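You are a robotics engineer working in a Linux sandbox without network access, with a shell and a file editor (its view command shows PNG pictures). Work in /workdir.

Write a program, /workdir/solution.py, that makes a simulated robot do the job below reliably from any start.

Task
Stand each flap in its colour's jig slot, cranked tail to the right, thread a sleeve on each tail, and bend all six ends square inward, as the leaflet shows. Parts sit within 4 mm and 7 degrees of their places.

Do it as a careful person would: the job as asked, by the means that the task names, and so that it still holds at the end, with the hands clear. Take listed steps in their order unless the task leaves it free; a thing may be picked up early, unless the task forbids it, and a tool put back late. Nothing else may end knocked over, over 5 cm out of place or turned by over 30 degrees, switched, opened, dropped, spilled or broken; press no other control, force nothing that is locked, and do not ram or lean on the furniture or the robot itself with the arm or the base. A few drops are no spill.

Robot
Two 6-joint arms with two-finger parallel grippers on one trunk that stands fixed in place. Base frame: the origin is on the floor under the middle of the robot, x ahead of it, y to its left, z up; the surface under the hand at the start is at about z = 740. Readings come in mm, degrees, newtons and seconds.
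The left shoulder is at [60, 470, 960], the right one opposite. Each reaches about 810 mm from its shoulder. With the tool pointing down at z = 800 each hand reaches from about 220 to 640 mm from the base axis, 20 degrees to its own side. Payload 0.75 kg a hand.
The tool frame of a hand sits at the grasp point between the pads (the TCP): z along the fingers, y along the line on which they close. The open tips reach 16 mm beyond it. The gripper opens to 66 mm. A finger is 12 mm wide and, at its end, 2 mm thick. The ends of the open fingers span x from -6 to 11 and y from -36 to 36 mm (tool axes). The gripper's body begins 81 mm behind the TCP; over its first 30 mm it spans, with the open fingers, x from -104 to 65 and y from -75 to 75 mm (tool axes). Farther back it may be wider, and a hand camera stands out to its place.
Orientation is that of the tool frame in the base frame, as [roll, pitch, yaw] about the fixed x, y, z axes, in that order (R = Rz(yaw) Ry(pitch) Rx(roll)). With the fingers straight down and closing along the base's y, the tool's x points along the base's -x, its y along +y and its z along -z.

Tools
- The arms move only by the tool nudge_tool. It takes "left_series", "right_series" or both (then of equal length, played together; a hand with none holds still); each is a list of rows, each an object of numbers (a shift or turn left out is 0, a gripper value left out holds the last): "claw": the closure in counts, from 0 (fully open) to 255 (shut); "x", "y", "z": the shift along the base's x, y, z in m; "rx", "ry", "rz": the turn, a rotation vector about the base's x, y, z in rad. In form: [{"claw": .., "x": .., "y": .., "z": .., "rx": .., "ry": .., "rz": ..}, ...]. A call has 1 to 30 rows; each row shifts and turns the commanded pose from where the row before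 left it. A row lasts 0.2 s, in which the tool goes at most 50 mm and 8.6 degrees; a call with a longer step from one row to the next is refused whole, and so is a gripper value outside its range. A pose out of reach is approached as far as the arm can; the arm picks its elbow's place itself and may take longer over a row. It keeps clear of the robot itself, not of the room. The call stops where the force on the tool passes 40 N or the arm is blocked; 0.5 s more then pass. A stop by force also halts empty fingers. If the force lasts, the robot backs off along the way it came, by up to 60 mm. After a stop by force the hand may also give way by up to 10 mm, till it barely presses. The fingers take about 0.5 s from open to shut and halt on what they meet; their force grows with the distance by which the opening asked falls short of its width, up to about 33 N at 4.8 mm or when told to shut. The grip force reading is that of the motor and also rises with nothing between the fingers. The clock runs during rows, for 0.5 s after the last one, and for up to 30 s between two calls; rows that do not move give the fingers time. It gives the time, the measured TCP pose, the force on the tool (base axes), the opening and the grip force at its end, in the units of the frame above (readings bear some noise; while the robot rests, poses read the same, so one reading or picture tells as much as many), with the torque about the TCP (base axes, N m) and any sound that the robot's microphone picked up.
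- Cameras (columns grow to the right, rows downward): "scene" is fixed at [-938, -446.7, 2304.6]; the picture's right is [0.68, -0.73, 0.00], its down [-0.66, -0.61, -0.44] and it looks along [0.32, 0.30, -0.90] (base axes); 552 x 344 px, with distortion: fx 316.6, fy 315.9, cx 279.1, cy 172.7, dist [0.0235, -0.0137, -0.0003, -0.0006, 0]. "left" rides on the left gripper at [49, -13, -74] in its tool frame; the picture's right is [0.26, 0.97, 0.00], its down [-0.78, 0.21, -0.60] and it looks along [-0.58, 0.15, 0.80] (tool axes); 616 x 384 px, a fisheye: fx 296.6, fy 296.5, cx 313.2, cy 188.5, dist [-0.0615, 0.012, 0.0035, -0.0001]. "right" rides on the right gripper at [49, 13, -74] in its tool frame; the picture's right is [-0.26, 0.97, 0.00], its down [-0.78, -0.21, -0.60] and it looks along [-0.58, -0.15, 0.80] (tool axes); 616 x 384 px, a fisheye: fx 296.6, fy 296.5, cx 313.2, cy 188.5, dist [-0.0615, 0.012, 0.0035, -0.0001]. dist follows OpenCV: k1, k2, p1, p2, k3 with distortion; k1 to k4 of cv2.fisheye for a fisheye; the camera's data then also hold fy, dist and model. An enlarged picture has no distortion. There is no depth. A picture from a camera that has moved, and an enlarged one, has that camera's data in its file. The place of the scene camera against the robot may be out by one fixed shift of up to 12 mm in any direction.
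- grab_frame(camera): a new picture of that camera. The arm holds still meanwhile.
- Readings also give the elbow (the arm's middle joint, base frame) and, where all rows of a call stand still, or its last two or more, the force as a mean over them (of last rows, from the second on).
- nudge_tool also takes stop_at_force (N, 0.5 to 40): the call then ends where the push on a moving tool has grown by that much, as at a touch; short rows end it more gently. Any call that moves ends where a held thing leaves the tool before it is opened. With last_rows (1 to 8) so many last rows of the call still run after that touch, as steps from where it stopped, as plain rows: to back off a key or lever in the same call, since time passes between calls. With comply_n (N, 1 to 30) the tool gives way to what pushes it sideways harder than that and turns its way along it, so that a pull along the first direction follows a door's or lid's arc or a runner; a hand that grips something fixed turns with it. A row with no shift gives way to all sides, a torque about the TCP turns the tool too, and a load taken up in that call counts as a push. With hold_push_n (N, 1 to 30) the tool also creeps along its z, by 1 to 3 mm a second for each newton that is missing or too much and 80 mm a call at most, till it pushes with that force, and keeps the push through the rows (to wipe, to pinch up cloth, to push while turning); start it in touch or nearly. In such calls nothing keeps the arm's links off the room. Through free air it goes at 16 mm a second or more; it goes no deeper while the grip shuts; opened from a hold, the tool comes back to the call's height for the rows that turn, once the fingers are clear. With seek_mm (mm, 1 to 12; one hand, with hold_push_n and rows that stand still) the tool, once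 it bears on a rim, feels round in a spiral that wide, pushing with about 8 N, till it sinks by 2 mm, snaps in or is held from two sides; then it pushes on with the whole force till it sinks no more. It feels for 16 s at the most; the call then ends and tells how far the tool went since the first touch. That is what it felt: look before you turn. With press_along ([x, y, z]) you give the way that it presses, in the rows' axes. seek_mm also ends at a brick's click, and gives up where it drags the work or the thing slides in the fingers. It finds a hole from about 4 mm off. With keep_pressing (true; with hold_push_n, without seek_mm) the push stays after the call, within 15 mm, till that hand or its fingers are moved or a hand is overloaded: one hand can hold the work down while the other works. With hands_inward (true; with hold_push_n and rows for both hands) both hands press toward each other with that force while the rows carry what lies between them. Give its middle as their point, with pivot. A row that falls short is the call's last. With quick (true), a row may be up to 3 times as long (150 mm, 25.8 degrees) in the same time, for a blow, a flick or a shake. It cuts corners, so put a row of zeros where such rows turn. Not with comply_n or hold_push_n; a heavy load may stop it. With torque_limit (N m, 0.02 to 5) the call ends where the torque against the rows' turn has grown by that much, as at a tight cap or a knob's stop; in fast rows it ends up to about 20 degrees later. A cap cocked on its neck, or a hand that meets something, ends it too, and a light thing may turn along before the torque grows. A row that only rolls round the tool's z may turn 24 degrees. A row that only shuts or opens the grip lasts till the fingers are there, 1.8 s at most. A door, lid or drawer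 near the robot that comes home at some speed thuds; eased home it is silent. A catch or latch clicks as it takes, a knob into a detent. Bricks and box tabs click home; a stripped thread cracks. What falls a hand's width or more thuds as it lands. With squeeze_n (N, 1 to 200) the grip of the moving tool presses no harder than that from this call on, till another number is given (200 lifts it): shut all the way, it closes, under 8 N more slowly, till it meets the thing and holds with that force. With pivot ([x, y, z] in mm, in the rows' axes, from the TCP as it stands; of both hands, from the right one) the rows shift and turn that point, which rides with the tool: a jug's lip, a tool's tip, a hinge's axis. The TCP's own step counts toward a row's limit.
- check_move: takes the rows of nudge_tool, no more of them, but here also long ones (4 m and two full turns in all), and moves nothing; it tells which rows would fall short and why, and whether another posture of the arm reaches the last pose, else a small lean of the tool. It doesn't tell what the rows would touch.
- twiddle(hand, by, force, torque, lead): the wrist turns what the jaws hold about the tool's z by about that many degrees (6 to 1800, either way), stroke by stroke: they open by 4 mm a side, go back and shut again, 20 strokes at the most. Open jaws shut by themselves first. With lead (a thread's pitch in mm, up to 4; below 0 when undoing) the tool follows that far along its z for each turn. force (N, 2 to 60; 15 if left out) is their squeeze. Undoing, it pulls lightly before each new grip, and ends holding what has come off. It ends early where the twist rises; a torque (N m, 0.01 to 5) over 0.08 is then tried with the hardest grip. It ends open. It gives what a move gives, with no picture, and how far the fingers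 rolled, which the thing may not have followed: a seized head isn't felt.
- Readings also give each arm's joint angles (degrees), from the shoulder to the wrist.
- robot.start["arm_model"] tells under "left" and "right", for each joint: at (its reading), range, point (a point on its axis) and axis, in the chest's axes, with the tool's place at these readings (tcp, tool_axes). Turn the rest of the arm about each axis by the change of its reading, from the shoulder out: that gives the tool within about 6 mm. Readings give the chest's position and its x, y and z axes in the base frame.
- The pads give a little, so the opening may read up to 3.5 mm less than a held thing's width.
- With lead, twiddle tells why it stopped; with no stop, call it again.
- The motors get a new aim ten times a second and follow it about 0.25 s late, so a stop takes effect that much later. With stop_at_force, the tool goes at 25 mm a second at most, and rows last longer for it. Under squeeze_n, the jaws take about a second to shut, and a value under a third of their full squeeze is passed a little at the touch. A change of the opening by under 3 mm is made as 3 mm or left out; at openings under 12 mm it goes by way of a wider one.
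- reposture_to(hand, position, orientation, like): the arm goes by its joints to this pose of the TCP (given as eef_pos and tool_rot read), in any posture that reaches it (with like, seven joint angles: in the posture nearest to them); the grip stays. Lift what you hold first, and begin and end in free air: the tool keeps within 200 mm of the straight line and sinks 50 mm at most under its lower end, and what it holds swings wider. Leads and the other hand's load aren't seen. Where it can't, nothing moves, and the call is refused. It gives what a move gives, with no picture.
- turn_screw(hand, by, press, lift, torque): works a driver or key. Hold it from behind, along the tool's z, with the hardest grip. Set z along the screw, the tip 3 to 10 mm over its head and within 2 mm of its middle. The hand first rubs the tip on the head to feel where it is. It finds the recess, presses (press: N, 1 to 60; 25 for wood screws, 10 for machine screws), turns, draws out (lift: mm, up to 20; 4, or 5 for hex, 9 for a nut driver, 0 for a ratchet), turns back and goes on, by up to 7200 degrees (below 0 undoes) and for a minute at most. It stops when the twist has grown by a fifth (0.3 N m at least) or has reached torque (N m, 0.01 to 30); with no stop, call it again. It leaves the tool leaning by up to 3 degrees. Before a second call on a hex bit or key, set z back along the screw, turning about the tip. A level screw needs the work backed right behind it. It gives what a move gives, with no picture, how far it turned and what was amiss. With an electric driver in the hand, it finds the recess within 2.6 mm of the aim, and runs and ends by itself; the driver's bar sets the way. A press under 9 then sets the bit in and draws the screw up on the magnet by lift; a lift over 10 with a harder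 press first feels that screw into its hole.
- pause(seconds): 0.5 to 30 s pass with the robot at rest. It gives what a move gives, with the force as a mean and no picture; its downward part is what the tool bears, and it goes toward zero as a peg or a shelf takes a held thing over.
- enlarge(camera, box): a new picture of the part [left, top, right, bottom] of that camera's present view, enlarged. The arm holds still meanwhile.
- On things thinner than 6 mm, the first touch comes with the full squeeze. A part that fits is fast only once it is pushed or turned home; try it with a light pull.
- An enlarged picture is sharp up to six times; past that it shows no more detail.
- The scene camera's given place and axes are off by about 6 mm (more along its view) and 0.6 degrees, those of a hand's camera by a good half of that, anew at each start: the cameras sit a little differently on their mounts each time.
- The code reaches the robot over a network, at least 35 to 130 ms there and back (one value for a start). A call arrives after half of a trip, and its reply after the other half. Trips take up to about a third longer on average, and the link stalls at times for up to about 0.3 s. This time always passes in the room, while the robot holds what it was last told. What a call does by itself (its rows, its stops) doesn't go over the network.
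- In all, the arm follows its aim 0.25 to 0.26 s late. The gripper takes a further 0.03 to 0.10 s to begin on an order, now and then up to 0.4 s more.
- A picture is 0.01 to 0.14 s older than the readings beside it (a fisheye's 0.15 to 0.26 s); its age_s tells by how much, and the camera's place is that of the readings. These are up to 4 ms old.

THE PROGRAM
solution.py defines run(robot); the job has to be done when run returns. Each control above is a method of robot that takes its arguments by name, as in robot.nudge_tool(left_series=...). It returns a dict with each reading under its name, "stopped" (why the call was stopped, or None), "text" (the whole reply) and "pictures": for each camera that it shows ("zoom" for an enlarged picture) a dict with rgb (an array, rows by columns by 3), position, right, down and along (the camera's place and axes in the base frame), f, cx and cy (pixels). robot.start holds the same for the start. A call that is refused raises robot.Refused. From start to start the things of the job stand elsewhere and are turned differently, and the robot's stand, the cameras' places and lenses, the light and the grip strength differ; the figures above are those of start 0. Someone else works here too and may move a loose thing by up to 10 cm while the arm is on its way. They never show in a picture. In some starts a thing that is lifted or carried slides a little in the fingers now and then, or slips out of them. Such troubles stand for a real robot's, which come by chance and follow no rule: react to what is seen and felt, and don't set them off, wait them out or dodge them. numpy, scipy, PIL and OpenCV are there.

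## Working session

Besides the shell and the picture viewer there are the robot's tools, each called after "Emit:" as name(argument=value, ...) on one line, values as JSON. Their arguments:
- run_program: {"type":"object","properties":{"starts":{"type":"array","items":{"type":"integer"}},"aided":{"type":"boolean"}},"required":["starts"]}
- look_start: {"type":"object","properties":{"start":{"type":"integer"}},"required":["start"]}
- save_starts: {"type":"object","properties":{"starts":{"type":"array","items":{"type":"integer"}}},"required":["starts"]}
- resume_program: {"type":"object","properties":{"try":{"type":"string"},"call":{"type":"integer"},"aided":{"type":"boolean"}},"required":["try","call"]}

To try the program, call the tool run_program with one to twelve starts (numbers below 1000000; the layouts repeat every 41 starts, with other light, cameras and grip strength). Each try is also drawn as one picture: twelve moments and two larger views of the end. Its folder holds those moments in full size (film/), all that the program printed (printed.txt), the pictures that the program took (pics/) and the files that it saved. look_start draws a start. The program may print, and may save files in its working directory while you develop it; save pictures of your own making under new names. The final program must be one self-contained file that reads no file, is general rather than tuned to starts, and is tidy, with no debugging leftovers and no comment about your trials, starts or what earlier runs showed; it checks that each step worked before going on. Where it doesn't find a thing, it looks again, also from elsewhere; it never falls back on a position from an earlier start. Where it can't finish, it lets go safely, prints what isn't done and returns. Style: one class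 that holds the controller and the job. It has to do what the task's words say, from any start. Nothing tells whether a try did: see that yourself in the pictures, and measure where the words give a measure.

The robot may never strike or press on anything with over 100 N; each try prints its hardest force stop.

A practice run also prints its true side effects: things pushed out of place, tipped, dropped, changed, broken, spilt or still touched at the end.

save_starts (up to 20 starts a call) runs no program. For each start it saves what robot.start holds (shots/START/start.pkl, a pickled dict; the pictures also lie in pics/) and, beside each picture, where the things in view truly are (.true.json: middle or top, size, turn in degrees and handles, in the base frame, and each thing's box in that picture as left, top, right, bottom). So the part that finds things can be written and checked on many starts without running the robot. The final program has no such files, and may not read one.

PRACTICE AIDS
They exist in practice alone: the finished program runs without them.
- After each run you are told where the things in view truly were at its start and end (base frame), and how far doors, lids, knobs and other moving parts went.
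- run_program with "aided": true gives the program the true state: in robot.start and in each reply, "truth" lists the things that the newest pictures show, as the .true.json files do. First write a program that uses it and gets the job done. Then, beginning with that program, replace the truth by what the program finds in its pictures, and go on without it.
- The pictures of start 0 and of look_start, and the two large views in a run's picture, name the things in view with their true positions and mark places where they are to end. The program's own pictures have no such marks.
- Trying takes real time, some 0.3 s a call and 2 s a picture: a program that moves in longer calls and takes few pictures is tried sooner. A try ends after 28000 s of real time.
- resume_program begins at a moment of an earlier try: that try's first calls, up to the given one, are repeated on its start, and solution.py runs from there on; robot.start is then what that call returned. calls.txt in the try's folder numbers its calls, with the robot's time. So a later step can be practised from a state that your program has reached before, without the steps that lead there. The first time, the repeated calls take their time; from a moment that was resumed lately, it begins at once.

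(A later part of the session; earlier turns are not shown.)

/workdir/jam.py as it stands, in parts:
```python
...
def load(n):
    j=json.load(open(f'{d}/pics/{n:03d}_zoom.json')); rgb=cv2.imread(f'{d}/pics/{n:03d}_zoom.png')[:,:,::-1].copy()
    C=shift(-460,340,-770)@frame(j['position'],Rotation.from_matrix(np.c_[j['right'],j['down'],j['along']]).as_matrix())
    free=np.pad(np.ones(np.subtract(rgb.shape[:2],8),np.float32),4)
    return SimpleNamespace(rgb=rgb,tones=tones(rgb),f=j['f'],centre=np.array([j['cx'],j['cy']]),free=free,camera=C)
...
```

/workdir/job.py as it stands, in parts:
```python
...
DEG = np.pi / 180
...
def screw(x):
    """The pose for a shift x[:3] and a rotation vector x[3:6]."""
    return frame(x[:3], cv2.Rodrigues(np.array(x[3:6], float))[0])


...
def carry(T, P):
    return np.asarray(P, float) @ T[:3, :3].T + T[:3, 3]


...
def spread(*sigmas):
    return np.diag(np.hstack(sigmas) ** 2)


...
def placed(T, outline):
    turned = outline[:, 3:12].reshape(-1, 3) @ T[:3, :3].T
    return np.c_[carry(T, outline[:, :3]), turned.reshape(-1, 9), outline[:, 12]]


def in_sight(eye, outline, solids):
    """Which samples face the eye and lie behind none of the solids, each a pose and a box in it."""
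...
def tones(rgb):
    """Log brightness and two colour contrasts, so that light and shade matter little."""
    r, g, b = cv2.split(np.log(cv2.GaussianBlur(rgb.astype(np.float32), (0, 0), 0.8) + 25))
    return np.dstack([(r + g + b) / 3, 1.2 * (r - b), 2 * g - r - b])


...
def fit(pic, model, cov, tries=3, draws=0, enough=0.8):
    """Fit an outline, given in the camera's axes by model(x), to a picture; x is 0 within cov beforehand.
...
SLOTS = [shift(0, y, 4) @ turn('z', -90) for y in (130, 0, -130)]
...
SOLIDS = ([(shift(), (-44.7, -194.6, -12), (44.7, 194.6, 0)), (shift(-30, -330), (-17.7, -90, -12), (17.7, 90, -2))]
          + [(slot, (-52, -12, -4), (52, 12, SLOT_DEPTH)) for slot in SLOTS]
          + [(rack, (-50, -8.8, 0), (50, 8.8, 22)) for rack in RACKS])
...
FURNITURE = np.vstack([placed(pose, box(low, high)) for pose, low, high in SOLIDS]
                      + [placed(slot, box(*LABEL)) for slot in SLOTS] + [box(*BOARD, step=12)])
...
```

Emit:
run_program(starts=[489240,724985,776839,968127])

```text
start 489240: the program ran to its end; ended at 274 s after 185 calls; force stops 0; side effects: none; picture: runs/043_start489240/film.png
truly, at the start (base frame, mm): green leaf flap middle [435.0, 38.0, 820.0], turned 0.0 degrees; barrel sleeve middle [430.0, -560.0, 775.0], turned -90.0 degrees; white leaf flap middle [435.0, -27.0, 820.0], turned 0.0 degrees; barrel sleeve middle [430.0, -620.0, 775.0], turned -90.0 degrees; black leaf flap middle [435.0, 103.0, 820.0], turned 0.0 degrees; barrel sleeve middle [430.0, -680.0, 775.0], turned -90.0 degrees; black flap leg end middle [390.0, 106.0, 880.0], turned to -0.0 degrees (shut -110.0, open 110.0); green flap leg end middle [390.0, 41.0, 880.0], turned to -0.0 degrees (shut -110.0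, open 110.0); black flap tail end middle [480.0, 106.0, 898.0], turned to 0.0 degrees (shut -110.0, open 110.0); white flap leg end middle [390.0, -24.0, 880.0], turned to 0.0 degrees (shut -110.0, open 110.0); flap jig middle [460.0, -290.0, 781.0], turned -90.0 degrees; flap work board middle [430.0, -290.0, 760.0], turned -90.0 degrees
truly, at the end (base frame, mm): green leaf flap middle [461.0, -165.0, 836.0], turned -90.0 degrees; barrel sleeve middle [430.0, -560.0, 775.0], turned -90.0 degrees; white leaf flap middle [463.0, -295.0, 836.0], turned -90.0 degrees; barrel sleeve middle [430.0, -620.0, 775.0], turned -90.0 degrees; black leaf flap middle [463.0, -424.0, 836.0], turned -90.0 degrees; black flap tail end middle [467.0, -469.0, 914.0], turned to 0.0 degrees (shut -110.0, open 110.0); black flap leg end middle [466.0, -379.0, 896.0], turned to -0.0 degrees (shut -110.0, open 110.0); white flap tail end middle [467.0, -340.0, 914.0], turned to 0.0 degrees (shut -110.0, open 110.0); flap jig middle [460.0, -290.0, 781.0], turned -90.0 degrees; white flap leg end middle [466.0, -250.0, 896.0], turned to -0.0 degrees (shut -110.0, open 110.0); flap work board middle [430.0, -290.0, 760.0], turned -90.0 degrees; flap batch leaflet middle [773.0, -289.0, 873.0], turned -98.0 degrees
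truly, parts that move: black flap leg end turns from -110 (shut) to 110 (open) degrees: -0 at the start, -0 to -0 on the way, -0 at the end; green flap leg end turns from -110 (shut) to 110 (open) degrees: -0 at the start, -0 to -0 on the way, -0 at the end; black flap tail end turns from -110 (shut) to 110 (open) degrees: 0 at the start, 0 to 0 on the way, 0 at the end; white flap leg end turns from -110 (shut) to 110 (open) degrees: 0 at the start, 0 to 0 on the way, -0 at the end; white flap tail end turns from -110 (shut) to 110 (open) degrees: -0 at the start, -0 to -0 on the way, 0 at the end; green flap tail end turns from -110 (shut) to 110 (open) degrees: 0 at the start, 0 to 0 on the way, 0 at the end
in_slot True True [-0.   0.5  0.2] [-0.  -0.  -0.2] p 37
in_slot True True [0.6 0.5 0.2] [ 0.  -0.2  0.2] p 56
in_slot True True [-0.6  0.1 -0.1] [ 0.  -0.5  0.4] p 75

start 724985: the program ran to its end; ended at 285 s after 187 calls; force stops 0; side effects: none; picture: runs/043_start724985/film.png
truly, at the start (base frame, mm): green leaf flap middle [435.0, 88.0, 820.0], turned 0.0 degrees; barrel sleeve middle [430.0, -510.0, 775.0], turned -90.0 degrees; white leaf flap middle [435.0, 23.0, 820.0], turned 0.0 degrees; barrel sleeve middle [430.0, -570.0, 775.0], turned -90.0 degrees; black leaf flap middle [435.0, 153.0, 820.0], turned 0.0 degrees; barrel sleeve middle [430.0, -630.0, 775.0], turned -90.0 degrees; black flap leg end middle [390.0, 156.0, 880.0], turned to -0.0 degrees (shut -110.0, open 110.0); black flap tail end middle [480.0, 156.0, 898.0], turned to 0.0 degrees (shut -110.0, open 110.0); green flap leg end middle [390.0, 91.0, 880.0], turned to -0.0 degrees (shut -110.0, open 110.0); white flap leg end middle [390.0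, 26.0, 880.0], turned to 0.0 degrees (shut -110.0, open 110.0); flap jig middle [460.0, -240.0, 781.0], turned -90.0 degrees; flap work board middle [430.0, -240.0, 760.0], turned -90.0 degrees; flap batch leaflet middle [721.0, -186.0, 873.0], turned -91.0 degrees
truly, at the end (base frame, mm): green leaf flap middle [462.0, -114.0, 836.0], turned -90.0 degrees; barrel sleeve middle [430.0, -510.0, 775.0], turned -90.0 degrees; white leaf flap middle [461.0, -244.0, 836.0], turned -90.0 degrees; black leaf flap middle [461.0, -375.0, 836.0], turned -90.0 degrees; black flap tail end middle [461.0, -420.0, 914.0], turned to 0.0 degrees (shut -110.0, open 110.0); black flap leg end middle [461.0, -330.0, 896.0], turned to -0.0 degrees (shut -110.0, open 110.0); white flap tail end middle [462.0, -289.0, 914.0], turned to 0.0 degrees (shut -110.0, open 110.0); white flap leg end middle [462.0, -199.0, 896.0], turned to -0.0 degrees (shut -110.0, open 110.0); green flap leg end middle [465.0, -69.0, 896.0], turned to -0.0 degrees (shut -110.0, open 110.0); flap jig middle [460.0, -240.0, 781.0], turned -90.0 degrees; flap work board middle [430.0, -240.0, 760.0], turned -90.0 degrees; flap batch leaflet middle [721.0, -186.0, 873.0], turned -91.0 degrees
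truly, parts that move: black flap leg end turns from -110 (shut) to 110 (open) degrees: -0 at the start, -0 to -0 on the way, -0 at the end; black flap tail end turns from -110 (shut) to 110 (open) degrees: 0 at the start, 0 to 0 on the way, 0 at the end; green flap leg end turns from -110 (shut) to 110 (open) degrees: -0 at the start, -0 to -0 on the way, -0 at the end; white flap leg end turns from -110 (shut) to 110 (open) degrees: 0 at the start, 0 to 0 on the way, -0 at the end; green flap tail end turns from -110 (shut) to 110 (open) degrees: 0 at the start, 0 to 0 on the way, 0 at the end; white flap tail end turns from -110 (shut) to 110 (open) degrees: -0 at the start, -0 to -0 on the way, 0 at the end
in_slot True True [-1.6  0.8  1.4] [-0.  -0.7 -0.4] p 37
in_slot True True [-0.7  0.4  0.5] [ 0.   0.  -0.2] p 56
in_slot True True [-0.4  0.4  0.7] [ 0.  -0.3  0. ] p 75

start 776839: the program ran to its end; ended at 268 s after 182 calls; force stops 0; side effects: none; picture: runs/043_start776839/film.png
truly, at the start (base frame, mm): green leaf flap middle [435.0, 88.0, 820.0], turned 0.0 degrees; white leaf flap middle [435.0, 23.0, 820.0], turned 0.0 degrees; black leaf flap middle [435.0, 153.0, 820.0], turned 0.0 degrees; barrel sleeve middle [430.0, -630.0, 775.0], turned -90.0 degrees; black flap leg end middle [390.0, 155.0, 880.0], turned to -0.0 degrees (shut -110.0, open 110.0); green flap leg end middle [390.0, 90.0, 880.0], turned to -0.0 degrees (shut -110.0, open 110.0); black flap tail end middle [480.0, 156.0, 898.0], turned to 0.0 degrees (shut -110.0, open 110.0); green flap tail end middle [480.0, 91.0, 898.0], turned to 0.0 degrees (shut -110.0, open 110.0); flap jig middle [460.0, -240.0, 781.0], turned -90.0 degrees; flap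 work board middle [430.0, -240.0, 760.0], turned -90.0 degrees
truly, at the end (base frame, mm): green leaf flap middle [461.0, -114.0, 836.0], turned -90.0 degrees; barrel sleeve middle [430.0, -510.0, 775.0], turned -90.0 degrees; white leaf flap middle [462.0, -245.0, 836.0], turned -90.0 degrees; black leaf flap middle [461.0, -375.0, 836.0], turned -90.0 degrees; black flap tail end middle [461.0, -420.0, 914.0], turned to 0.0 degrees (shut -110.0, open 110.0); black flap leg end middle [461.0, -330.0, 896.0], turned to -0.0 degrees (shut -110.0, open 110.0); white flap tail end middle [466.0, -290.0, 914.0], turned to 0.0 degrees (shut -110.0, open 110.0); green flap tail end middle [462.0, -159.0, 914.0], turned to 0.0 degrees (shut -110.0, open 110.0); green flap leg end middle [462.0, -69.0, 896.0], turned to -0.0 degrees (shut -110.0, open 110.0); flap jig middle [460.0, -240.0, 781.0], turned -90.0 degrees; flap work board middle [430.0, -240.0, 760.0], turned -90.0 degrees; flap batch leaflet middle [776.0, -260.0, 873.0], turned -106.0 degrees
truly, parts that move: black flap leg end turns from -110 (shut) to 110 (open) degrees: -0 at the start, -0 to -0 on the way, -0 at the end; green flap leg end turns from -110 (shut) to 110 (open) degrees: -0 at the start, -0 to -0 on the way, -0 at the end; black flap tail end turns from -110 (shut) to 110 (open) degrees: 0 at the start, 0 to 0 on the way, 0 at the end; green flap tail end turns from -110 (shut) to 110 (open) degrees: 0 at the start, 0 to 0 on the way, 0 at the end; white flap leg end turns from -110 (shut) to 110 (open) degrees: 0 at the start, 0 to 0 on the way, -0 at the end; white flap tail end turns from -110 (shut) to 110 (open) degrees: -0 at the start, -0 to -0 on the way, 0 at the end
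in_slot True True [-0.8  0.4 -0.1] [-0.  -0.1 -0. ] p 37
in_slot True True [-0.1  0.4 -0.7] [-0.  -0.1 -0.1] p 56
in_slot True True [-0.3  0.1  0.3] [ 0.  -0.1  0. ] p 75

start 968127: the program ran to its end; ended at 363 s after 274 calls; force stops 0; side effects: none; picture: runs/043_start968127/film.png
truly, at the start (base frame, mm): green leaf flap middle [535.0, 188.0, 820.0], turned 0.0 degrees; white leaf flap middle [535.0, 123.0, 820.0], turned 0.0 degrees; black leaf flap middle [535.0, 253.0, 820.0], turned 0.0 degrees; green flap tail end middle [580.0, 191.0, 898.0], turned to 0.0 degrees (shut -110.0, open 110.0); black flap tail end middle [580.0, 256.0, 898.0], turned to 0.0 degrees (shut -110.0, open 110.0); white flap tail end middle [580.0, 126.0, 898.0], turned to -0.0 degrees (shut -110.0, open 110.0); flap work board middle [530.0, -140.0, 760.0], turned -90.0 degrees; flap jig middle [560.0, -140.0, 781.0], turned -90.0 degrees
truly, at the end (base frame, mm): green leaf flap middle [558.0, -15.0, 836.0], turned -90.0 degrees; barrel sleeve middle [530.0, -410.0, 775.0], turned -90.0 degrees; white leaf flap middle [562.0, -146.0, 836.0], turned -90.0 degrees; black leaf flap middle [562.0, -275.0, 836.0], turned -90.0 degrees; black flap tail end middle [566.0, -320.0, 914.0], turned to 0.0 degrees (shut -110.0, open 110.0); black flap leg end middle [565.0, -230.0, 896.0], turned to -0.0 degrees (shut -110.0, open 110.0); green flap tail end middle [555.0, -60.0, 914.0], turned to 0.0 degrees (shut -110.0, open 110.0); white flap tail end middle [566.0, -191.0, 914.0], turned to 0.0 degrees (shut -110.0, open 110.0); flap jig middle [560.0, -140.0, 781.0], turned -90.0 degrees; flap work board middle [530.0, -140.0, 760.0],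 turned -90.0 degrees; flap batch leaflet middle [814.0, -158.0, 873.0], turned -92.0 degrees
truly, parts that move: green flap tail end turns from -110 (shut) to 110 (open) degrees: 0 at the start, 0 to 0 on the way, 0 at the end; black flap tail end turns from -110 (shut) to 110 (open) degrees: 0 at the start, 0 to 0 on the way, 0 at the end; white flap tail end turns from -110 (shut) to 110 (open) degrees: -0 at the start, -0 to -0 on the way, 0 at the end; white flap leg end turns from -110 (shut) to 110 (open) degrees: 0 at the start, 0 to 0 on the way, -0 at the end; black flap leg end turns from -110 (shut) to 110 (open) degrees: -0 at the start, -0 to -0 on the way, -0 at the end; green flap leg end turns from -110 (shut) to 110 (open) degrees: -0 at the start, -0 to -0 on the way, -0 at the end
TROUBLE c154 p66 stand_flap>insert_flap: a flap does not go into its slot
in_slot True True [ 0.2 -0.1  0.3] [-0.   0.   0.1] p 77
in_slot True True [ 0.7  0.3 -0. ] [-0.  -0.1 -0. ] p 96
in_slot True True [-0.5  0.1  0.3] [ 0.   0.6 -0.1] p 115
```

```bash
cd /workdir && grep -n -E "WATCH|DIP|TROUBLE|FLAP|grip c|insert_flap" runs/043_start968127/log.txt | sed -n 8,120p | cut -c1-210
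```

```text
43:  FLAP p17 flap_colour share 0.82 merit 0.81 n 164 moved [ 0.7 -0.7  0.4  0.2 -0.5  0. ] bends [ 0.  -0.1]
45:  FLAP p18 flap_colour share 0.82 merit 0.80 n 163 moved [ 0.9 -0.2  0.3  0.4 -0.5 -0. ] bends [-0.  -0.1]
47:grip c42 left 66 -> 65.9 0.0 [0.2, 1.0, -0.4]
51:  FLAP p20 pick_flap share 0.84 merit 0.83 n 175 moved [ 0.7 -0.9  0.2  0.3 -0.4  0. ] bends [ 0.1 -0.1]
52:grip c46 left 34 -> 34.0 0.0 [1.6, 1.0, -0.4]
56:  FLAP p22 pick_flap share 0.91 merit 0.89 n 165 moved [-0.3  1.5  0.2  0.3  0.2  0. ] bends [ 0.1 -0.1]
58:grip c51 left 0 -> 0.7 30.0 [-0.4, 0.4, 0.4]
62:grip c55 right 66 -> 65.9 0.1 [-0.5, -0.6, 0.3]
67:  FLAP p23 hand_over share 0.78 merit 0.77 n 227 moved [-2.3 -1.   1.3 -0.   0.6 -0.4] bends [ 0.1 -0.1]
68:grip c58 right 40 -> 40.0 0.1 [-0.8, -1.7, -0.8]
73:  FLAP p24 hand_over share 0.87 merit 0.77 n 217 moved [ 0.3  0.6  1.   0.  -0.2  0.3] bends [ 0.1 -0.1]
76:  FLAP p25 hand_over share 0.82 merit 0.77 n 199 moved [ 0.5 -0.7  0.3 -0.1 -0.1  0.1] bends [ 0.1 -0.1]
77:grip c63 right 0 -> 0.7 30.2 [-0.2, 0.4, -0.1]
78:grip c64 left 40 -> 39.8 0.0 [-0.5, -0.1, -0.3]
80:move c66 t104 right insert_flap at [-69.7 102.9 221.1] err [ 0.3 -2.5 -0.4] q [ 33.  34.  63.  43.  62. -66.] dq [-0.14 -0.23  0.28 -0.37  0.09  0.09] F [-2.2, -0.7, 0.4] w 0.7
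81:move c67 t106 right insert_flap at [  0.5 107.  127.2] err [0.5 0.3 7.7] q [ 32.  59.  31.  34.  71. -60.] dq [ 0.07 -0.28 -0.94 -0.43  0.66  0.44] F [-9.7, -6.5, 0.3] w 0.7
83:grip c69 left 66 -> 65.7 0.2 [-0.8, 0.2, -1.1]
89:  FLAP p28 watch_held_flap share 0.78 merit 0.76 n 227 moved [-4.8  1.6  0.3  0.8  0.   0.1] bends [0.2 0. ]
90:WATCH [-4.8  1.6  0.3  0.8  0.   0.1] in slot [ 1.3  3.  69.4  1.  -8.1  0.2]
93:  FLAP p30 see_held_flap share 0.74 merit 0.73 n 78 moved [ 0.   0.1  0.  -0.5 -0.  -0.2] bends [0.2 0. ]
94:move c75 t115 right insert_flap at [  0.3 102.7  96.5] err [0.8 0.8 2.6] q [ 31.  58.  39.  35.  65. -65.] dq [ 0.03 -0.21  0.01  0.04 -0.23  0.08] F [3.3, 2.1, 1.3] w 0.7
97:  FLAP p32 see_held_flap share 0.65 merit 0.65 n 78 moved [ 0.  -0.1 -0.  -0.1 -0.   0.1] bends [0.2 0. ]
104:DIP from [ 3.81  2.44 21.86] aimed [-0.29 -0.06 -0.04] after [-0.07 -0.26 -0.18] depth -7.79
107:  FLAP p34 see_held_flap share 0.53 merit 0.53 n 43 moved [-0.  -0.1 -0.  -0.   0.   0.1] bends [0.2 0. ]
111:  FLAP p35 watch_held_flap share 0.76 merit 0.75 n 193 moved [-0.1  1.  -0.3  1.1  0.4  0.2] bends [0.2 0. ]
112:WATCH [-0.1  1.  -0.3  1.1  0.4  0.2] in slot [ 6.6 -0.5 21.  -0.2 -8.8  0.5]
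113:move c87 t127 right insert_flap at [ -1.2 104.5  59.4] err [-0.9  3.7  7.6] q [ 30.  58.  50.  49.  56. -80.] dq [ 0.32 -0.61 -0.14 -0.05  0.04  0.35] F [-3.0, -0.4, 2.0] w 0.7
117:  FLAP p36 watch_held_flap share 0.75 merit 0.72 n 175 moved [-0.3  0.3 -0.2  0.4  0.4  0.2] bends [0.2 0.1]
118:WATCH [-0.3  0.3 -0.2  0.4  0.4  0.2] in slot [-4.3 -0.3  7.6  0.8  0.8  0.3]
119:move c89 t130 right insert_flap at [  0.5 103.6  95.3] err [0.9 1.2 0.5] q [ 32.  58.  37.  34.  66. -64.] dq [ 0.08  0.48 -1.06 -0.21  0.37  0.47] F [5.5, 3.8, 0.8] w 0.7
122:  FLAP p38 see_held_flap share 0.64 merit 0.64 n 79 moved [-0.  0.  0.  0.  0.  0.] bends [0.2 0.1]
125:DIP from [ 3.02  1.39 14.72] aimed [ 0.17 -0.37 -0.24] after [-0.21 -0.83 -0.55] depth -9.44
128:  FLAP p40 see_held_flap share 0.50 merit 0.50 n 43 moved [ 0.   0.1  0.   0.1 -0.  -0. ] bends [0.2 0.1]
132:  FLAP p41 watch_held_flap share 0.75 merit 0.75 n 190 moved [ 0.9  0.6 -0.9  0.7 -0.6  0.2] bends [0.2 0. ]
133:WATCH [ 0.9  0.6 -0.9  0.7 -0.6  0.2] in slot [ 7.6  0.1 19.8 -0.2 -9.7  0.4]
134:move c97 t137 right insert_flap at [ -1.1 105.3  57.9] err [-0.7  4.   5.2] q [ 30.  58.  50.  49.  56. -79.] dq [ 0.35 -0.24 -0.42 -0.08  0.02  0.57] F [-7.3, -3.7, 1.5] w 0.7
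138:  FLAP p42 watch_held_flap share 0.74 merit 0.68 n 173 moved [-0.3  0.3 -0.4  0.5  0.3  0.3] bends [0.1 0.1]
139:WATCH [-0.3  0.3 -0.4  0.5  0.3  0.3] in slot [-4.5 -0.2  4.9  0.7  0.6  0.3]
140:move c99 t140 right insert_flap at [  0.2 104.8  96.7] err [0.6 1.9 0.9] q [ 32.  58.  37.  35.  66. -64.] dq [ 0.1   0.62 -1.36 -0.12  0.56  0.5 ] F [5.9, 3.3, 0.5] w 0.7
143:  FLAP p44 see_held_flap share 0.67 merit 0.67 n 80 moved [ 0.   0.2  0.   0.1  0.  -0.1] bends [0.1 0.1]
147:DIP from [ 3.17  2.31 17.46] aimed [-0.06  0.32  0.21] after [2.25 0.1  0.05] depth -13.26
150:  FLAP p46 see_held_flap share 0.60 merit 0.60 n 38 moved [ 0.   0.3  0.   0.2 -0.   0.1] bends [0.1 0.1]
154:  FLAP p47 watch_held_flap share 0.76 merit 0.76 n 185 moved [ 0.7  0.4  0.   0.4 -0.3  0.2] bends [0.1 0. ]
155:WATCH [ 0.7  0.4  0.   0.4 -0.3  0.2] in slot [ 7.5  0.2 16.3 -0.8 -9.6  0.6]
156:move c108 t148 right insert_flap at [ -1.3 105.5  55.9] err [-0.6  3.8  2.9] q [ 30.  58.  49.  49.  57. -79.] dq [ 0.37 -0.04 -0.44 -0.19 -0.11  0.31] F [-5.2, -1.2, 0.6] w 0.7
162:  FLAP p48 watch_held_flap share 0.73 merit 0.66 n 175 moved [-1.4  0.2 -1.6  0.2  0.8  0. ] bends [0.2 0. ]
163:WATCH [-1.4  0.2 -1.6  0.2  0.8  0. ] in slot [-5.3 -0.2  1.3  0.6  0.9  0.2]
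164:move c110 t152 right insert_flap at [ -0.3 103.4  98.8] err [0.3 0.5 1.2] q [ 32.  58.  37.  34.  67. -63.] dq [ 0.01 -0.08 -0.02  0.08 -0.1   0.06] F [-7.1, -4.6, 0.1] w 0.7
167:  FLAP p50 see_held_flap share 0.71 merit 0.70 n 81 moved [ 0.  -0.   0.  -0.  -0.   0.2] bends [0.2 0. ]
176:DIP from [ 3.73  2.1  18.65] aimed [ 0.26 -0.04 -0.03] after [0.05 0.48 0.31] depth 0.28
179:  FLAP p52 see_held_flap share 0.74 merit 0.74 n 73 moved [ 0. -0. -0. -0. -0.  0.] bends [0.2 0. ]
183:  FLAP p53 watch_held_flap share 0.75 merit 0.74 n 209 moved [ 1.   1.2  3.9  0.8 -0.7  0.1] bends [0.2 0.1]
184:WATCH [ 1.   1.2  3.9  0.8 -0.7  0.1] in slot [ 5.5  1.  33.  -0.1 -9.2  0.7]
185:move c124 t165 right insert_flap at [ 2.6 99.8 87.2] err [ 3.4 -2.9 -6.1] q [ 31.  58.  39.  35.  65. -64.] dq [-0.36  0.61 -0.05  0.08 -0.43  0.09] F [11.0, 6.3, 0.2] w 0.7
188:  FLAP p55 see_held_flap share 0.65 merit 0.65 n 78 moved [ 0.  -0.1 -0.   0.1 -0.   0.1] bends [0.2 0.1]
200:DIP from [ 3.15  1.5  16.93] aimed [-0.11 -0.47 -0.33] after [ 0.03 -0.05 -0.04] depth -2.77
203:  FLAP p57 see_held_flap share 0.72 merit 0.72 n 54 moved [ 0.   0.2 -0.   0.2 -0.  -0.1] bends [0.2 0.1]
207:  FLAP p58 watch_held_flap share 0.73 merit 0.73 n 203 moved [-0.8  0.4 -1.5  0.5  0.1  0.1] bends [0.2 0. ]
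208:WATCH [-0.8  0.4 -1.5  0.5  0.1  0.1] in slot [ 5.3 -0.2 24.2 -1.1 -7.7  0.1]
209:move c141 t185 right insert_flap at [ -0.1 105.2  59.9] err [0.5 4.4 7.5] q [ 30.  58.  50.  49.  56. -79.] dq [ 0.38 -0.53 -0.24 -0.05 -0.39  0.36] F [2.9, 3.8, 1.3] w 0.7
213:  FLAP p59 watch_held_flap share 0.77 merit 0.74 n 175 moved [ 0.7  0.2 -0.5  0.1 -0.1  0. ] bends [ 0.2 -0.1]
214:WATCH [ 0.7  0.2 -0.5  0.1 -0.1  0. ] in slot [-4.1  1.3  7.3  0.8  0.3 -0.1]
215:move c143 t188 right insert_flap at [ -1.3 102.8  94.7] err [-0.7 -0.2 -0.6] q [ 31.  58.  39.  35.  66. -64.] dq [-0.02 -0.06  0.25  0.16  0.01 -0.18] F [4.1, 2.9, 0.0] w 0.7
218:  FLAP p61 see_held_flap share 0.74 merit 0.74 n 79 moved [ 0.  -0.1 -0.  -0.1 -0.   0.1] bends [ 0.2 -0.1]
223:DIP from [1.11 0.64 7.85] aimed [-0.45 -0.31 -0.22] after [-0.03 -0.75 -0.51] depth -7.03
226:  FLAP p63 see_held_flap share 0.66 merit 0.66 n 47 moved [-0.   0.1  0.   0.1 -0.   0. ] bends [ 0.2 -0.1]
230:  FLAP p64 watch_held_flap share 0.76 merit 0.75 n 195 moved [-1.7  0.5  1.4  0.4  0.4  0.1] bends [ 0.2 -0.1]
231:WATCH [-1.7  0.5  1.4  0.4  0.4  0.1] in slot [ 5.1  0.1 23.5 -0.4 -8.2  0.1]
232:move c153 t197 right insert_flap at [ -1.  104.9  57.6] err [-0.4  4.8  6. ] q [ 30.  58.  50.  49.  56. -78.] dq [ 0.4  -0.35 -0.27  0.14 -0.26  0.36] F [1.4, 2.2, 1.0] w 0.7
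236:  FLAP p65 watch_held_flap share 0.76 merit 0.72 n 173 moved [ 0.9  0.4 -0.9  0.3 -0.1 -0.2] bends [ 0.2 -0.2]
237:WATCH [ 0.9  0.4 -0.9  0.3 -0.1 -0.2] in slot [-4.3  0.4  5.4  0.7  0.3 -0.3]
238:TROUBLE c154 p66 stand_flap>insert_flap: a flap does not go into its slot
240:grip c156 left 65.7 -> 65.7 0.0 [0.1, 0.2, -0.5]
242:move c158 t205 right insert_flap at [ -0.3 103.9 126.6] err [0.3 1.5 5.5] q [ 31.  57.  34.  34.  70. -61.] dq [ 0.04  0.27 -1.47  0.01  0.88  0.21] F [-10.2, -4.9, 0.3] w 0.7
244:grip c160 left 66 -> 65.7 0.0 [-0.5, 0.3, -1.9]
250:  FLAP p68 watch_held_flap share 0.82 merit 0.80 n 227 moved [ 4.9  0.4  1.   0.4 -0.5 -0.5] bends [ 0.2 -0.1]
251:WATCH [ 4.9  0.4  1.   0.4 -0.5 -0.5] in slot [ 8.8  1.5 72.5  0.8 -8.2 -0.3]
254:  FLAP p70 see_held_flap share 0.80 merit 0.80 n 79 moved [ 0.  -0.4 -0.  -0.2 -0.  -0.4] bends [ 0.2 -0.1]
255:move c166 t211 right insert_flap at [  0.5 108.2  98.7] err [0.6 1.6 5.5] q [ 32.  59.  36.  35.  67. -64.] dq [ 0.09 -0.06 -0.85 -0.15  0.4   0.06] F [-2.1, -0.9, 0.1] w 0.7
258:  FLAP p72 see_held_flap share 0.73 merit 0.73 n 79 moved [ 0.  -0.1 -0.  -0.  -0.   0. ] bends [ 0.2 -0.1]
262:DIP from [ 3.01  1.43 16.87] aimed [-0.2  -0.56 -0.37] after [ 1.07 -0.64 -0.43] depth -9.07
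265:  FLAP p74 see_held_flap share 0.70 merit 0.70 n 43 moved [ 0.   0.  -0.   0.1 -0.   0. ] bends [ 0.2 -0.1]
269:  FLAP p75 watch_held_flap share 0.73 merit 0.73 n 191 moved [-0.   0.1 -0.4  0.3  0.2 -0.1] bends [ 0.1 -0.1]
270:WATCH [-0.   0.1 -0.4  0.3  0.2 -0.1] in slot [ 6.4 -0.1 20.3 -0.5 -8.8 -0. ]
271:move c175 t219 right insert_flap at [ -0.4 105.4  53.3] err [-0.3 -0.1  1.6] q [ 30.  59.  48.  48.  57. -78.] dq [ 0.02 -0.19  0.01 -0.19  0.15  0.05] F [-6.7, -3.4, 1.2] w 0.7
275:  FLAP p76 watch_held_flap share 0.76 merit 0.68 n 169 moved [ 0.1  0.4  0.3  0.3 -0.1 -0. ] bends [ 0.1 -0.1]
276:WATCH [ 0.1  0.4  0.3  0.3 -0.1 -0. ] in slot [ 0.2  0.1  1.9  0.4 -0.2  0.1]
277:grip c177 right 30 -> 29.7 0.1 [1.2, 2.1, 0.0]
278:move c178 t223 right insert_flap at [ 3.6 51.2 97.4] err [ 3.2 -3.6 -4.5] q [ 25.  49.  59.  49.  59. -82.] dq [-0.36  0.34  0.15 -0.02 -0.49 -0.03] F [7.2, 3.0, -1.7] w 29.7
282:  FLAP p77 in_slot share 0.82 merit 0.73 n 167 moved [-0.   0.3  0.3  2.   0.   0.1] bends [ 0.2 -0.5]
285:grip c180 left 66 -> 65.7 0.1 [1.5, 0.3, -0.4]
289:  FLAP p79 pick_flap share 0.84 merit 0.83 n 175 moved [-0.8  0.6 -0.2  0.7  0.1  0. ] bends [-0.   0.1]
290:grip c184 left 34 -> 33.7 0.0 [-0.2, 0.6, 0.7]
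294:  FLAP p81 pick_flap share 0.85 merit 0.83 n 165 moved [ 0.6 -0.9  0.1 -0.3 -0.3 -0.1] bends [-0.   0.1]
296:grip c189 left 0 -> 0.7 30.1 [0.6, -1.0, -0.9]
300:grip c193 right 66 -> 65.7 0.1 [0.5, 1.1, -0.5]
305:  FLAP p82 hand_over share 0.78 merit 0.77 n 227 moved [ 2.1  0.7  1.7  0.1  0.1 -0.3] bends [-0.   0.1]
306:grip c196 right 40 -> 39.8 0.0 [0.9, 1.1, -1.7]
311:  FLAP p83 hand_over share 0.79 merit 0.70 n 217 moved [-0.  -0.1  0.9  0.1 -0.1  0.2] bends [-0.   0.1]
314:  FLAP p84 hand_over share 0.82 merit 0.77 n 199 moved [-0.2 -0.   0.6  0.1 -0.1 -0.1] bends [-0.   0.1]
315:grip c201 right 0 -> 0.7 29.8 [-2.5, -2.4, 0.5]
316:grip c202 left 40 -> 39.8 0.1 [2.3, -1.6, 1.5]
318:move c204 t268 right insert_flap at [-67.9 -28.8 219.8] err [ 2.1 -2.  -0.8] q [ 19.  22.  83.  48.  66. -83.] dq [-0.21  0.01  0.08 -0.15 -0.33  0.11] F [1.4, 0.0, -0.9] w 0.7
319:move c205 t271 right insert_flap at [ -0.3 -25.7 119.9] err [-0.3 -0.2  1. ] q [ 19.  41.  65.  40.  66. -81.] dq [-0.01  0.02 -0.29 -0.15  0.41  0.27] F [-3.0, -0.5, 1.0] w 0.7
321:grip c207 left 66 -> 65.7 0.1 [1.1, -1.2, 0.2]
327:  FLAP p87 watch_held_flap share 0.79 merit 0.78 n 227 moved [ 0.4  0.9 -0.2  0.1 -0.4 -0.4] bends [-0.   0.2]
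328:WATCH [ 0.4  0.9 -0.2  0.1 -0.4 -0.4] in slot [ 6.5  0.8 66.6 -0.  -8.3 -0.4]
331:  FLAP p89 see_held_flap share 0.80 merit 0.80 n 77 moved [ 0.   0.2  0.  -0.1 -0.  -0.2] bends [-0.   0.2]
332:move c213 t278 right insert_flap at [  0.6 -25.1  92.8] err [ 0.8  0.3 -0. ] q [ 19.  43.  67.  42.  62. -85.] dq [-0.02  0.13 -0.21  0.07  0.01 -0.11] F [3.9, 1.3, -0.2] w 0.7
335:  FLAP p91 see_held_flap share 0.86 merit 0.86 n 77 moved [ 0. -0. -0. -0. -0.  0.] bends [-0.   0.2]
340:DIP from [2.03 0.81 9.86] aimed [-0.36 -0.03 -0.02] after [-0.11 -0.71 -0.49] depth -7.13
343:  FLAP p93 see_held_flap share 0.77 merit 0.76 n 45 moved [ 0.   0.3 -0.   0.2 -0.  -0.1] bends [-0.   0.2]
347:  FLAP p94 watch_held_flap share 0.77 merit 0.76 n 195 moved [-1.3 -0.   0.5  0.1  0.4 -0.2] bends [0.  0.1]
```

```bash
cd /workdir && sed -n '80,90p;238,251p' runs/043_start968127/log.txt | cut -c1-230; ls runs/043_start968127/o | grep -E "^(027|028|067|068)"; python - <<'EOF'
import cv2,glob,numpy as np
d='runs/043_start968127/o/'
ims=[cv2.resize(cv2.imread(sorted(glob.glob(d+f'{n:03d}_*'))[0]),(640,640)) for n in (27,28,67,68)]
cv2.imwrite('v.png',np.vstack([np.hstack(ims[:2]),np.hstack(ims[2:])]))
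EOF
```

```text
move c66 t104 right insert_flap at [-69.7 102.9 221.1] err [ 0.3 -2.5 -0.4] q [ 33.  34.  63.  43.  62. -66.] dq [-0.14 -0.23  0.28 -0.37  0.09  0.09] F [-2.2, -0.7, 0.4] w 0.7
move c67 t106 right insert_flap at [  0.5 107.  127.2] err [0.5 0.3 7.7] q [ 32.  59.  31.  34.  71. -60.] dq [ 0.07 -0.28 -0.94 -0.43  0.66  0.44] F [-9.7, -6.5, 0.3] w 0.7
  fit p26 fit_furniture<orient share 0.67 n 275 chi 2 x [-1.01 -2.85  0.16  0.15  0.    0.25] sd [0.28 0.52 0.34 0.11 0.08 0.1 ] 0.1s
grip c69 left 66 -> 65.7 0.2 [-0.8, 0.2, -1.1]
move c70 t112 left face_slot at [-146.6  327.1  231.8] err [ 0.1 -1.4  0. ] q [ 34.  -8. 122.  36.  20. -49.] dq [ 0.16  0.17 -0.19 -0.11 -0.    0.2 ] F [-0.1, -0.7, 0.2] w 65.7
  fit p27 fit_furniture<orient share 0.78 n 1064 chi 3 x [ 0.95 -0.63 -1.16  0.01  0.03  0.23] sd [0.48 0.56 0.33 0.07 0.05 0.06] 0.3s
  fit p28 see_flap<watch_held_flap share 0.78 n 227 chi 5 x [-4.78  1.61  0.26  0.76  0.01  0.14  0.08  0.12] sd [0.49 0.43 0.3  0.14 0.16 0.15 0.44 0.42] 0.3s
  fit p28 see_flap<watch_held_flap share 0.61 n 227 chi 0 x [-0.21 -0.17 -0.2  -0.25  0.27 -0.04  0.02  0.1 ] sd [0.69 0.63 0.41 0.23 0.25 0.17 0.46 0.42] 0.0s
  fit p28 see_flap<watch_held_flap share 0.52 n 224 chi 0 x [-0.23 -0.17  0.1  -0.15  0.18  0.04  0.02  0.07] sd [0.74 0.67 0.59 0.35 0.4  0.19 0.47 0.45] 0.0s
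  FLAP p28 watch_held_flap share 0.78 merit 0.76 n 227 moved [-4.8  1.6  0.3  0.8  0.   0.1] bends [0.2 0. ]
WATCH [-4.8  1.6  0.3  0.8  0.   0.1] in slot [ 1.3  3.  69.4  1.  -8.1  0.2]
TROUBLE c154 p66 stand_flap>insert_flap: a flap does not go into its slot
move c155 t200 right withdraw at [ -1.  105.6 114.2] err [-0.   0.8 -3.4] q [ 30.  54.  46.  45.  61. -72.] dq [ 0.04  0.52 -0.36  0.08  0.06  0.03] F [1.5, 0.7, 0.2] w 0.7
grip c156 left 65.7 -> 65.7 0.0 [0.1, 0.2, -0.5]
move c157 t203 left withdraw at [-169.1  356.3  259.6] err [ 0.   0.4 -1.5] q [ 31. -16. 124.  31.  26. -45.] dq [-0.04  0.15  0.   -0.18  0.13 -0.07] F [-0.2, 1.4, -2.0] w 65.7
move c158 t205 right insert_flap at [ -0.3 103.9 126.6] err [0.3 1.5 5.5] q [ 31.  57.  34.  34.  70. -61.] dq [ 0.04  0.27 -1.47  0.01  0.88  0.21] F [-10.2, -4.9, 0.3] w 0.7
  fit p66 fit_furniture<orient share 0.70 n 265 chi 1 x [-0.04 -0.26 -0.17 -0.04 -0.14  0.04] sd [0.28 0.47 0.36 0.1  0.08 0.1 ] 0.0s
grip c160 left 66 -> 65.7 0.0 [-0.5, 0.3, -1.9]
move c161 t208 left face_slot at [-192.4  360.1  256.9] err [ 1.6 -0.3 -0.1] q [ 35. -21. 129.  22.  23. -32.] dq [-0.18  0.32 -0.26  0.34  0.07 -0.32] F [0.7, -0.5, -0.5] w 65.7
  fit p67 fit_furniture<orient share 0.75 n 1007 chi 5 x [-0.38 -0.08 -0.06 -0.11 -0.26 -0.33] sd [0.54 0.61 0.35 0.07 0.06 0.06] 0.1s
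  fit p68 see_flap<watch_held_flap share 0.82 n 227 chi 2 x [ 4.92  0.35  1.04  0.44 -0.51 -0.49 -0.02  0.09] sd [0.45 0.39 0.29 0.15 0.16 0.14 0.44 0.41] 0.1s
  fit p68 see_flap<watch_held_flap share 0.61 n 227 chi 0 x [-0.07 -0.1  -0.04 -0.   -0.   -0.03  0.01  0.15] sd [0.65 0.63 0.41 0.21 0.21 0.17 0.45 0.41] 0.0s
  fit p68 see_flap<watch_held_flap share 0.55 n 223 chi 0 x [-0.13 -0.1  -0.11 -0.08  0.1  -0.01  0.02  0.08] sd [0.73 0.73 0.6  0.34 0.36 0.18 0.46 0.44] 0.0s
  FLAP p68 watch_held_flap share 0.82 merit 0.80 n 227 moved [ 4.9  0.4  1.   0.4 -0.5 -0.5] bends [ 0.2 -0.1]
WATCH [ 4.9  0.4  1.   0.4 -0.5 -0.5] in slot [ 8.8  1.5 72.5  0.8 -8.2 -0.3]
027_0.jpg
028_0.jpg
028_1.jpg
028_2.jpg
067_0.jpg
068_0.jpg
068_1.jpg
068_2.jpg
```

View /workdir/v.png

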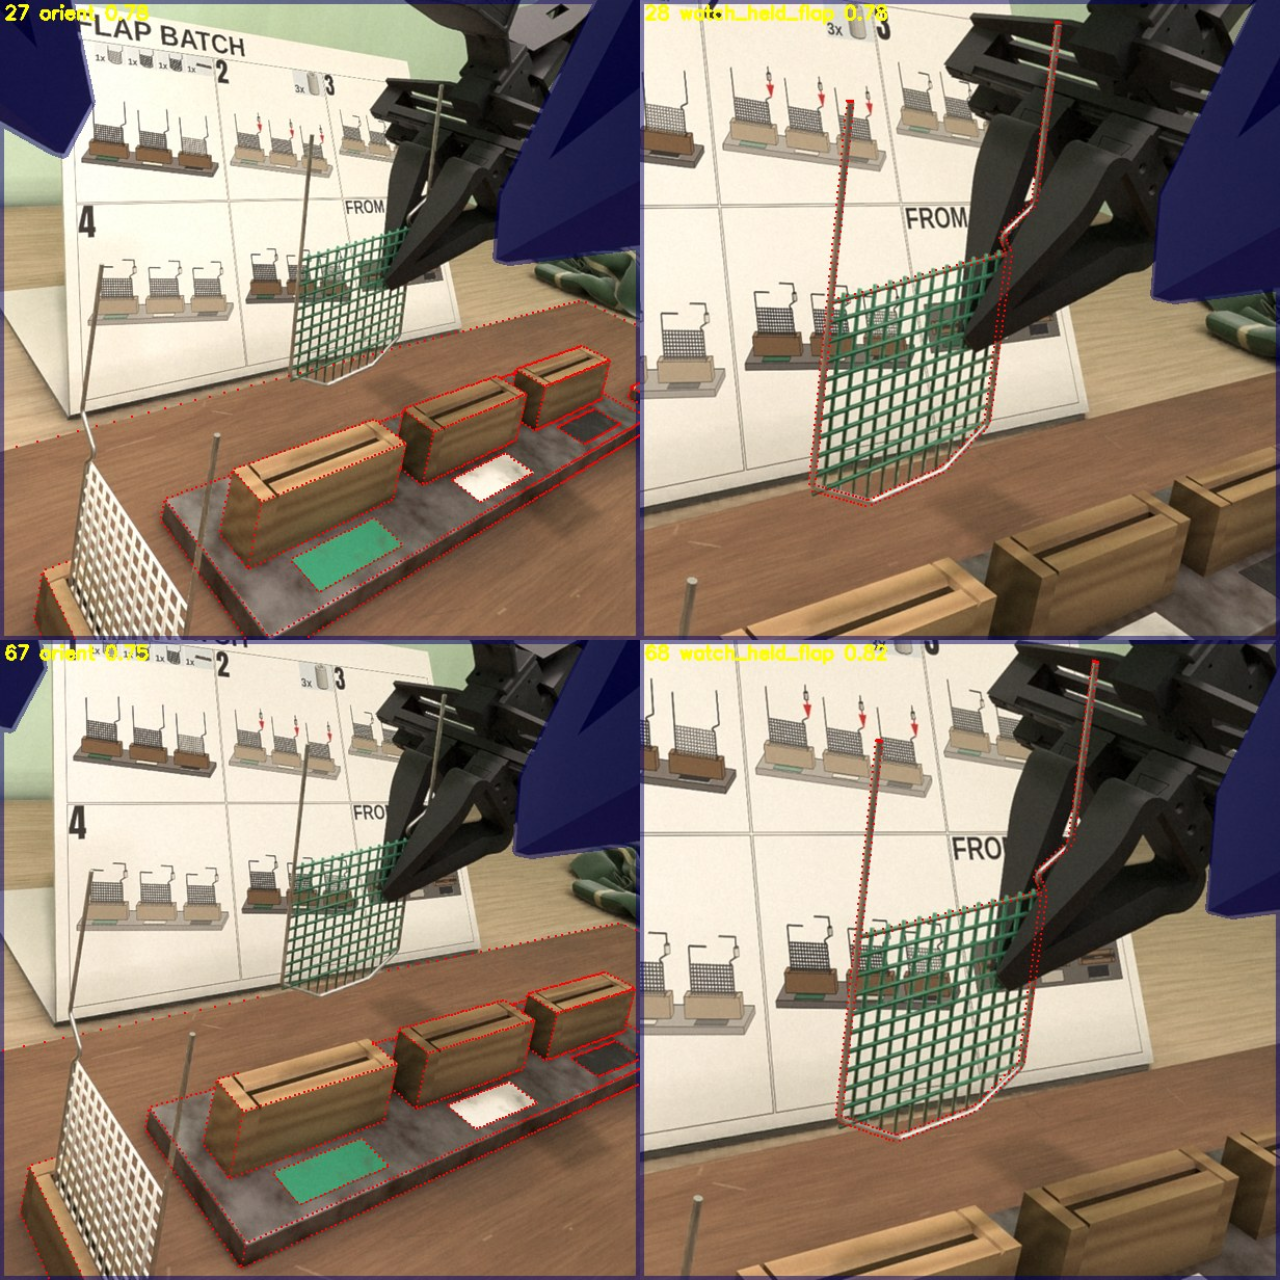

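```bash
cd /workdir && cat > chk.py <<'EOF'
import sys,pickle,numpy as np
from types import SimpleNamespace
from job import *
np.set_printoptions(precision=2,suppress=True,linewidth=200)
d=sys.argv[1]
for n in map(int,sys.argv[2:]):
    p=pickle.load(open(f'runs/{d}/p/{n:03d}.pkl','rb'))
    pic=SimpleNamespace(rgb=p['rgb'],tones=tones(p['rgb']),f=p['f'],centre=p['centre'],free=p['free'].astype(np.float32))
    cam=p['hand']@p['mount']
    O=FURNITURE[in_sight(cam[:3,3],FURNITURE,SOLIDS)]
    r=fit(pic,lambda x: placed(inv(cam@screw(x)),O),spread([2]*3,[.5*DEG]*3),draws=5)
    c=cam@screw(r.x)
    # apparent displacement of slot 0's mouth and of a point 100 above
    pts=carry(SLOTS[0],[(0,0,30),(0,0,140)])
    print(n,p['arm'],'call',p['call'],'q',p['q']/DEG,'share %.2f'%r.share,r.count,'x',r.x[:3],r.x[3:]/DEG,'cam',c[:3,3],'shift',(carry(cam@inv(c),pts)-pts).ravel())
EOF
python chk.py 043_start968127 27 28 35 36 41 65 67 68 75 76 77; sed -n 68,76p runs/043_start968127/calls.txt | cut -c1-200; cat runs/043_start968127/pics/*zoom.json | head -c 600
```

```text
27 left call 71 q [ 33.62  -8.01 122.09  35.57  19.6  -48.71] share 0.77 1080 x [ 1.04 -1.03 -1.44] [-0.03  0.01  0.3 ] cam [-221.99  394.38  252.88] shift [-0.22 -2.42  1.23  0.2  -2.02  1.23]
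28 left call 72 q [ 33.62  -8.01 122.09  35.57  19.6  -48.71] share 0.81 408 x [-0.63  0.14 -0.2 ] [-0.19 -0.26 -0.65] cam [-222.53  393.86  253.56] shift [ 2.3   3.5  -2.24  1.8   2.25 -2.25]
35 left call 86 q [ 33.55  -8.03 122.08  36.03  19.71 -49.05] share 0.71 720 x [-1.08  0.53 -0.16] [-0.14 -0.13 -0.39] cam [-222.79  393.45  254.39] shift [ 1.6   2.51 -2.05  1.33  1.73 -2.05]
36 left call 88 q [ 33.54  -8.04 122.05  36.03  19.75 -49.05] share 0.69 785 x [-1.3   1.34  0.12] [-0.03 -0.08 -0.4 ] cam [-222.56  393.2   255.32] shift [ 1.59  2.38 -2.18  1.14  1.74 -2.18]
41 left call 96 q [ 33.45  -8.1  122.09  36.02  19.81 -49.09] share 0.71 709 x [-1.47  0.31  0.35] [-0.16 -0.16 -0.39] cam [-222.63  393.44  254.45] shift [ 1.53  3.35 -2.06  1.3   2.53 -2.07]
65 left call 154 q [ 33.38  -8.18 122.11  36.1   19.8  -49.24] share 0.67 781 x [-1.35  0.85  0.62] [-0.05 -0.16 -0.43] cam [-222.1   393.78  255.3 ] shift [ 1.64  3.28 -1.95  1.21  2.53 -1.95]
67 left call 162 q [ 35.07 -20.89 128.83  21.89  22.96 -31.74] share 0.76 1072 x [-1.28  0.    0.17] [-0.15 -0.19 -0.4 ] cam [-271.28  420.45  279.4 ] shift [ 1.73  3.62 -1.96  1.53  2.77 -1.97]
68 left call 163 q [ 35.07 -20.89 128.83  21.89  22.96 -31.74] share 0.82 288 x [ 0.12 -0.07  0.04] [ 0.    0.01 -0.05] cam [-270.74  420.88  279.26] shift [ 0.    0.05  0.08 -0.07 -0.02  0.08]
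75 left call 174 q [ 35.1  -20.96 128.82  21.88  22.97 -31.73] share 0.68 640 x [-0.68  0.52 -0.5 ] [0.04 0.09 0.03] cam [-271.73  420.59  280.43] shift [ 0.42 -0.49 -0.23  0.36 -0.37 -0.23]
76 left call 176 q [ 35.1  -21.02 128.84  21.88  23.   -31.72] share 0.67 726 x [-0.42  0.47  0.36] [0.08 0.05 0.02] cam [-271.1   420.36  280.44] shift [-0.03  0.05  0.1  -0.14  0.19  0.1 ]
77 left call 179 q [ 35.11 -21.02 128.81  21.87  23.02 -31.71] share 0.73 573 x [-0.59  0.04  0.19] [0.05 0.07 0.02] cam [-271.4   420.21  280.24] shift [ 0.02  0.04  0.28 -0.03  0.15  0.28]
68 106.4 s enlarge
69 108.1 s nudge_tool
70 111.5 s nudge_tool
71 111.6 s enlarge
72 111.9 s enlarge
73 112.3 s enlarge
74 112.5 s enlarge
75 114.8 s nudge_tool
76 114.8 s enlarge
{"position": [269.8, 315.7, 1129.7], "right": [-0.254, 0.966, -0.0485], "down": [0.6571, 0.2091, 0.7242], "along": [0.7097, 0.152, -0.6879], "f": 371.5, "cx": 305.8, "cy": 352.9, "age_s": 0.194}{"position": [269.9, 316.1, 1130.1], "right": [-0.2539, 0.9662, -0.0436], "down": [0.6563, 0.2053, 0.726], "along": [0.7105, 0.1557, -0.6863], "f": 801.5, "cx": 288.0, "cy": 402.7, "age_s": 0.187}{"position": [270.8, -316.8, 1131.3], "right": [0.2484, 0.9676, 0.0468], "down": [0.6591, -0.2042, 0.7238], "along": [0.7099, -0.1489, -0.6885], "f": 371.5, "cx": 303.2, "cy": 353.1, "age_s": 0.201}{"position":
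```

```bash
cd /workdir && ls runs/043_start968127/pics | head -100 | tr '\n' ' '; echo; for n in 071 072 086 088 162 163 174; do echo -n "$n "; cat runs/043_start968127/pics/${n}_zoom.json; echo; done
```

```text
000_left.json 000_left.png 000_right.json 000_right.png 000_scene.json 000_scene.png 004_zoom.json 004_zoom.png 007_zoom.json 007_zoom.png 013_zoom.json 013_zoom.png 015_zoom.json 015_zoom.png 019_zoom.json 019_zoom.png 022_zoom.json 022_zoom.png 024_zoom.json 024_zoom.png 027_zoom.json 027_zoom.png 029_zoom.json 029_zoom.png 032_zoom.json 032_zoom.png 033_zoom.json 033_zoom.png 037_zoom.json 037_zoom.png 039_zoom.json 039_zoom.png 042_zoom.json 042_zoom.png 044_zoom.json 044_zoom.png 047_zoom.json 047_zoom.png 048_zoom.json 048_zoom.png 049_zoom.json 049_zoom.png 050_zoom.json 050_zoom.png 053_zoom.json 053_zoom.png 054_zoom.json 054_zoom.png 058_zoom.json 058_zoom.png 059_zoom.json 059_zoom.png 070_zoom.json 070_zoom.png 074_zoom.json 074_zoom.png 077_zoom.json 077_zoom.png 084_zoom.json 084_zoom.png 088_zoom.json 088_zoom.png 089_zoom.json 089_zoom.png 090_zoom.json 090_zoom.png 091_zoom.json 091_zoom.png 094_zoom.json 094_zoom.png 095_zoom.json 095_zoom.png 103_zoom.json 103_zoom.png 104_zoom.json 104_zoom.png 105_zoom.json 105_zoom.png 107_zoom.json 107_zoom.png 110_zoom.json 110_zoom.png 111_zoom.json 111_zoom.png 114_zoom.json 114_zoom.png 115_zoom.json 115_zoom.png 116_zoom.json 116_zoom.png 119_zoom.json 119_zoom.png 121_zoom.json 121_zoom.png 122_zoom.json 122_zoom.png 127_zoom.json 127_zoom.png 128_zoom.json 128_zoom.png 
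071 
072 
086 
088 {"position": [338.8, 253.4, 1024.7], "right": [0.6648, 0.7359, -0.1283], "down": [0.124, 0.0606, 0.9904], "along": [0.7367, -0.6743, -0.051], "f": 649.9, "cx": 331.1, "cy": 542.1, "age_s": 0.207}
162 
163 
174 cat: runs/043_start968127/pics/071_zoom.json: No such file or directory
cat: runs/043_start968127/pics/072_zoom.json: No such file or directory
cat: runs/043_start968127/pics/086_zoom.json: No such file or directory
cat: runs/043_start968127/pics/162_zoom.json: No such file or directory
cat: runs/043_start968127/pics/163_zoom.json: No such file or directory
cat: runs/043_start968127/pics/174_zoom.json: No such file or directory
```

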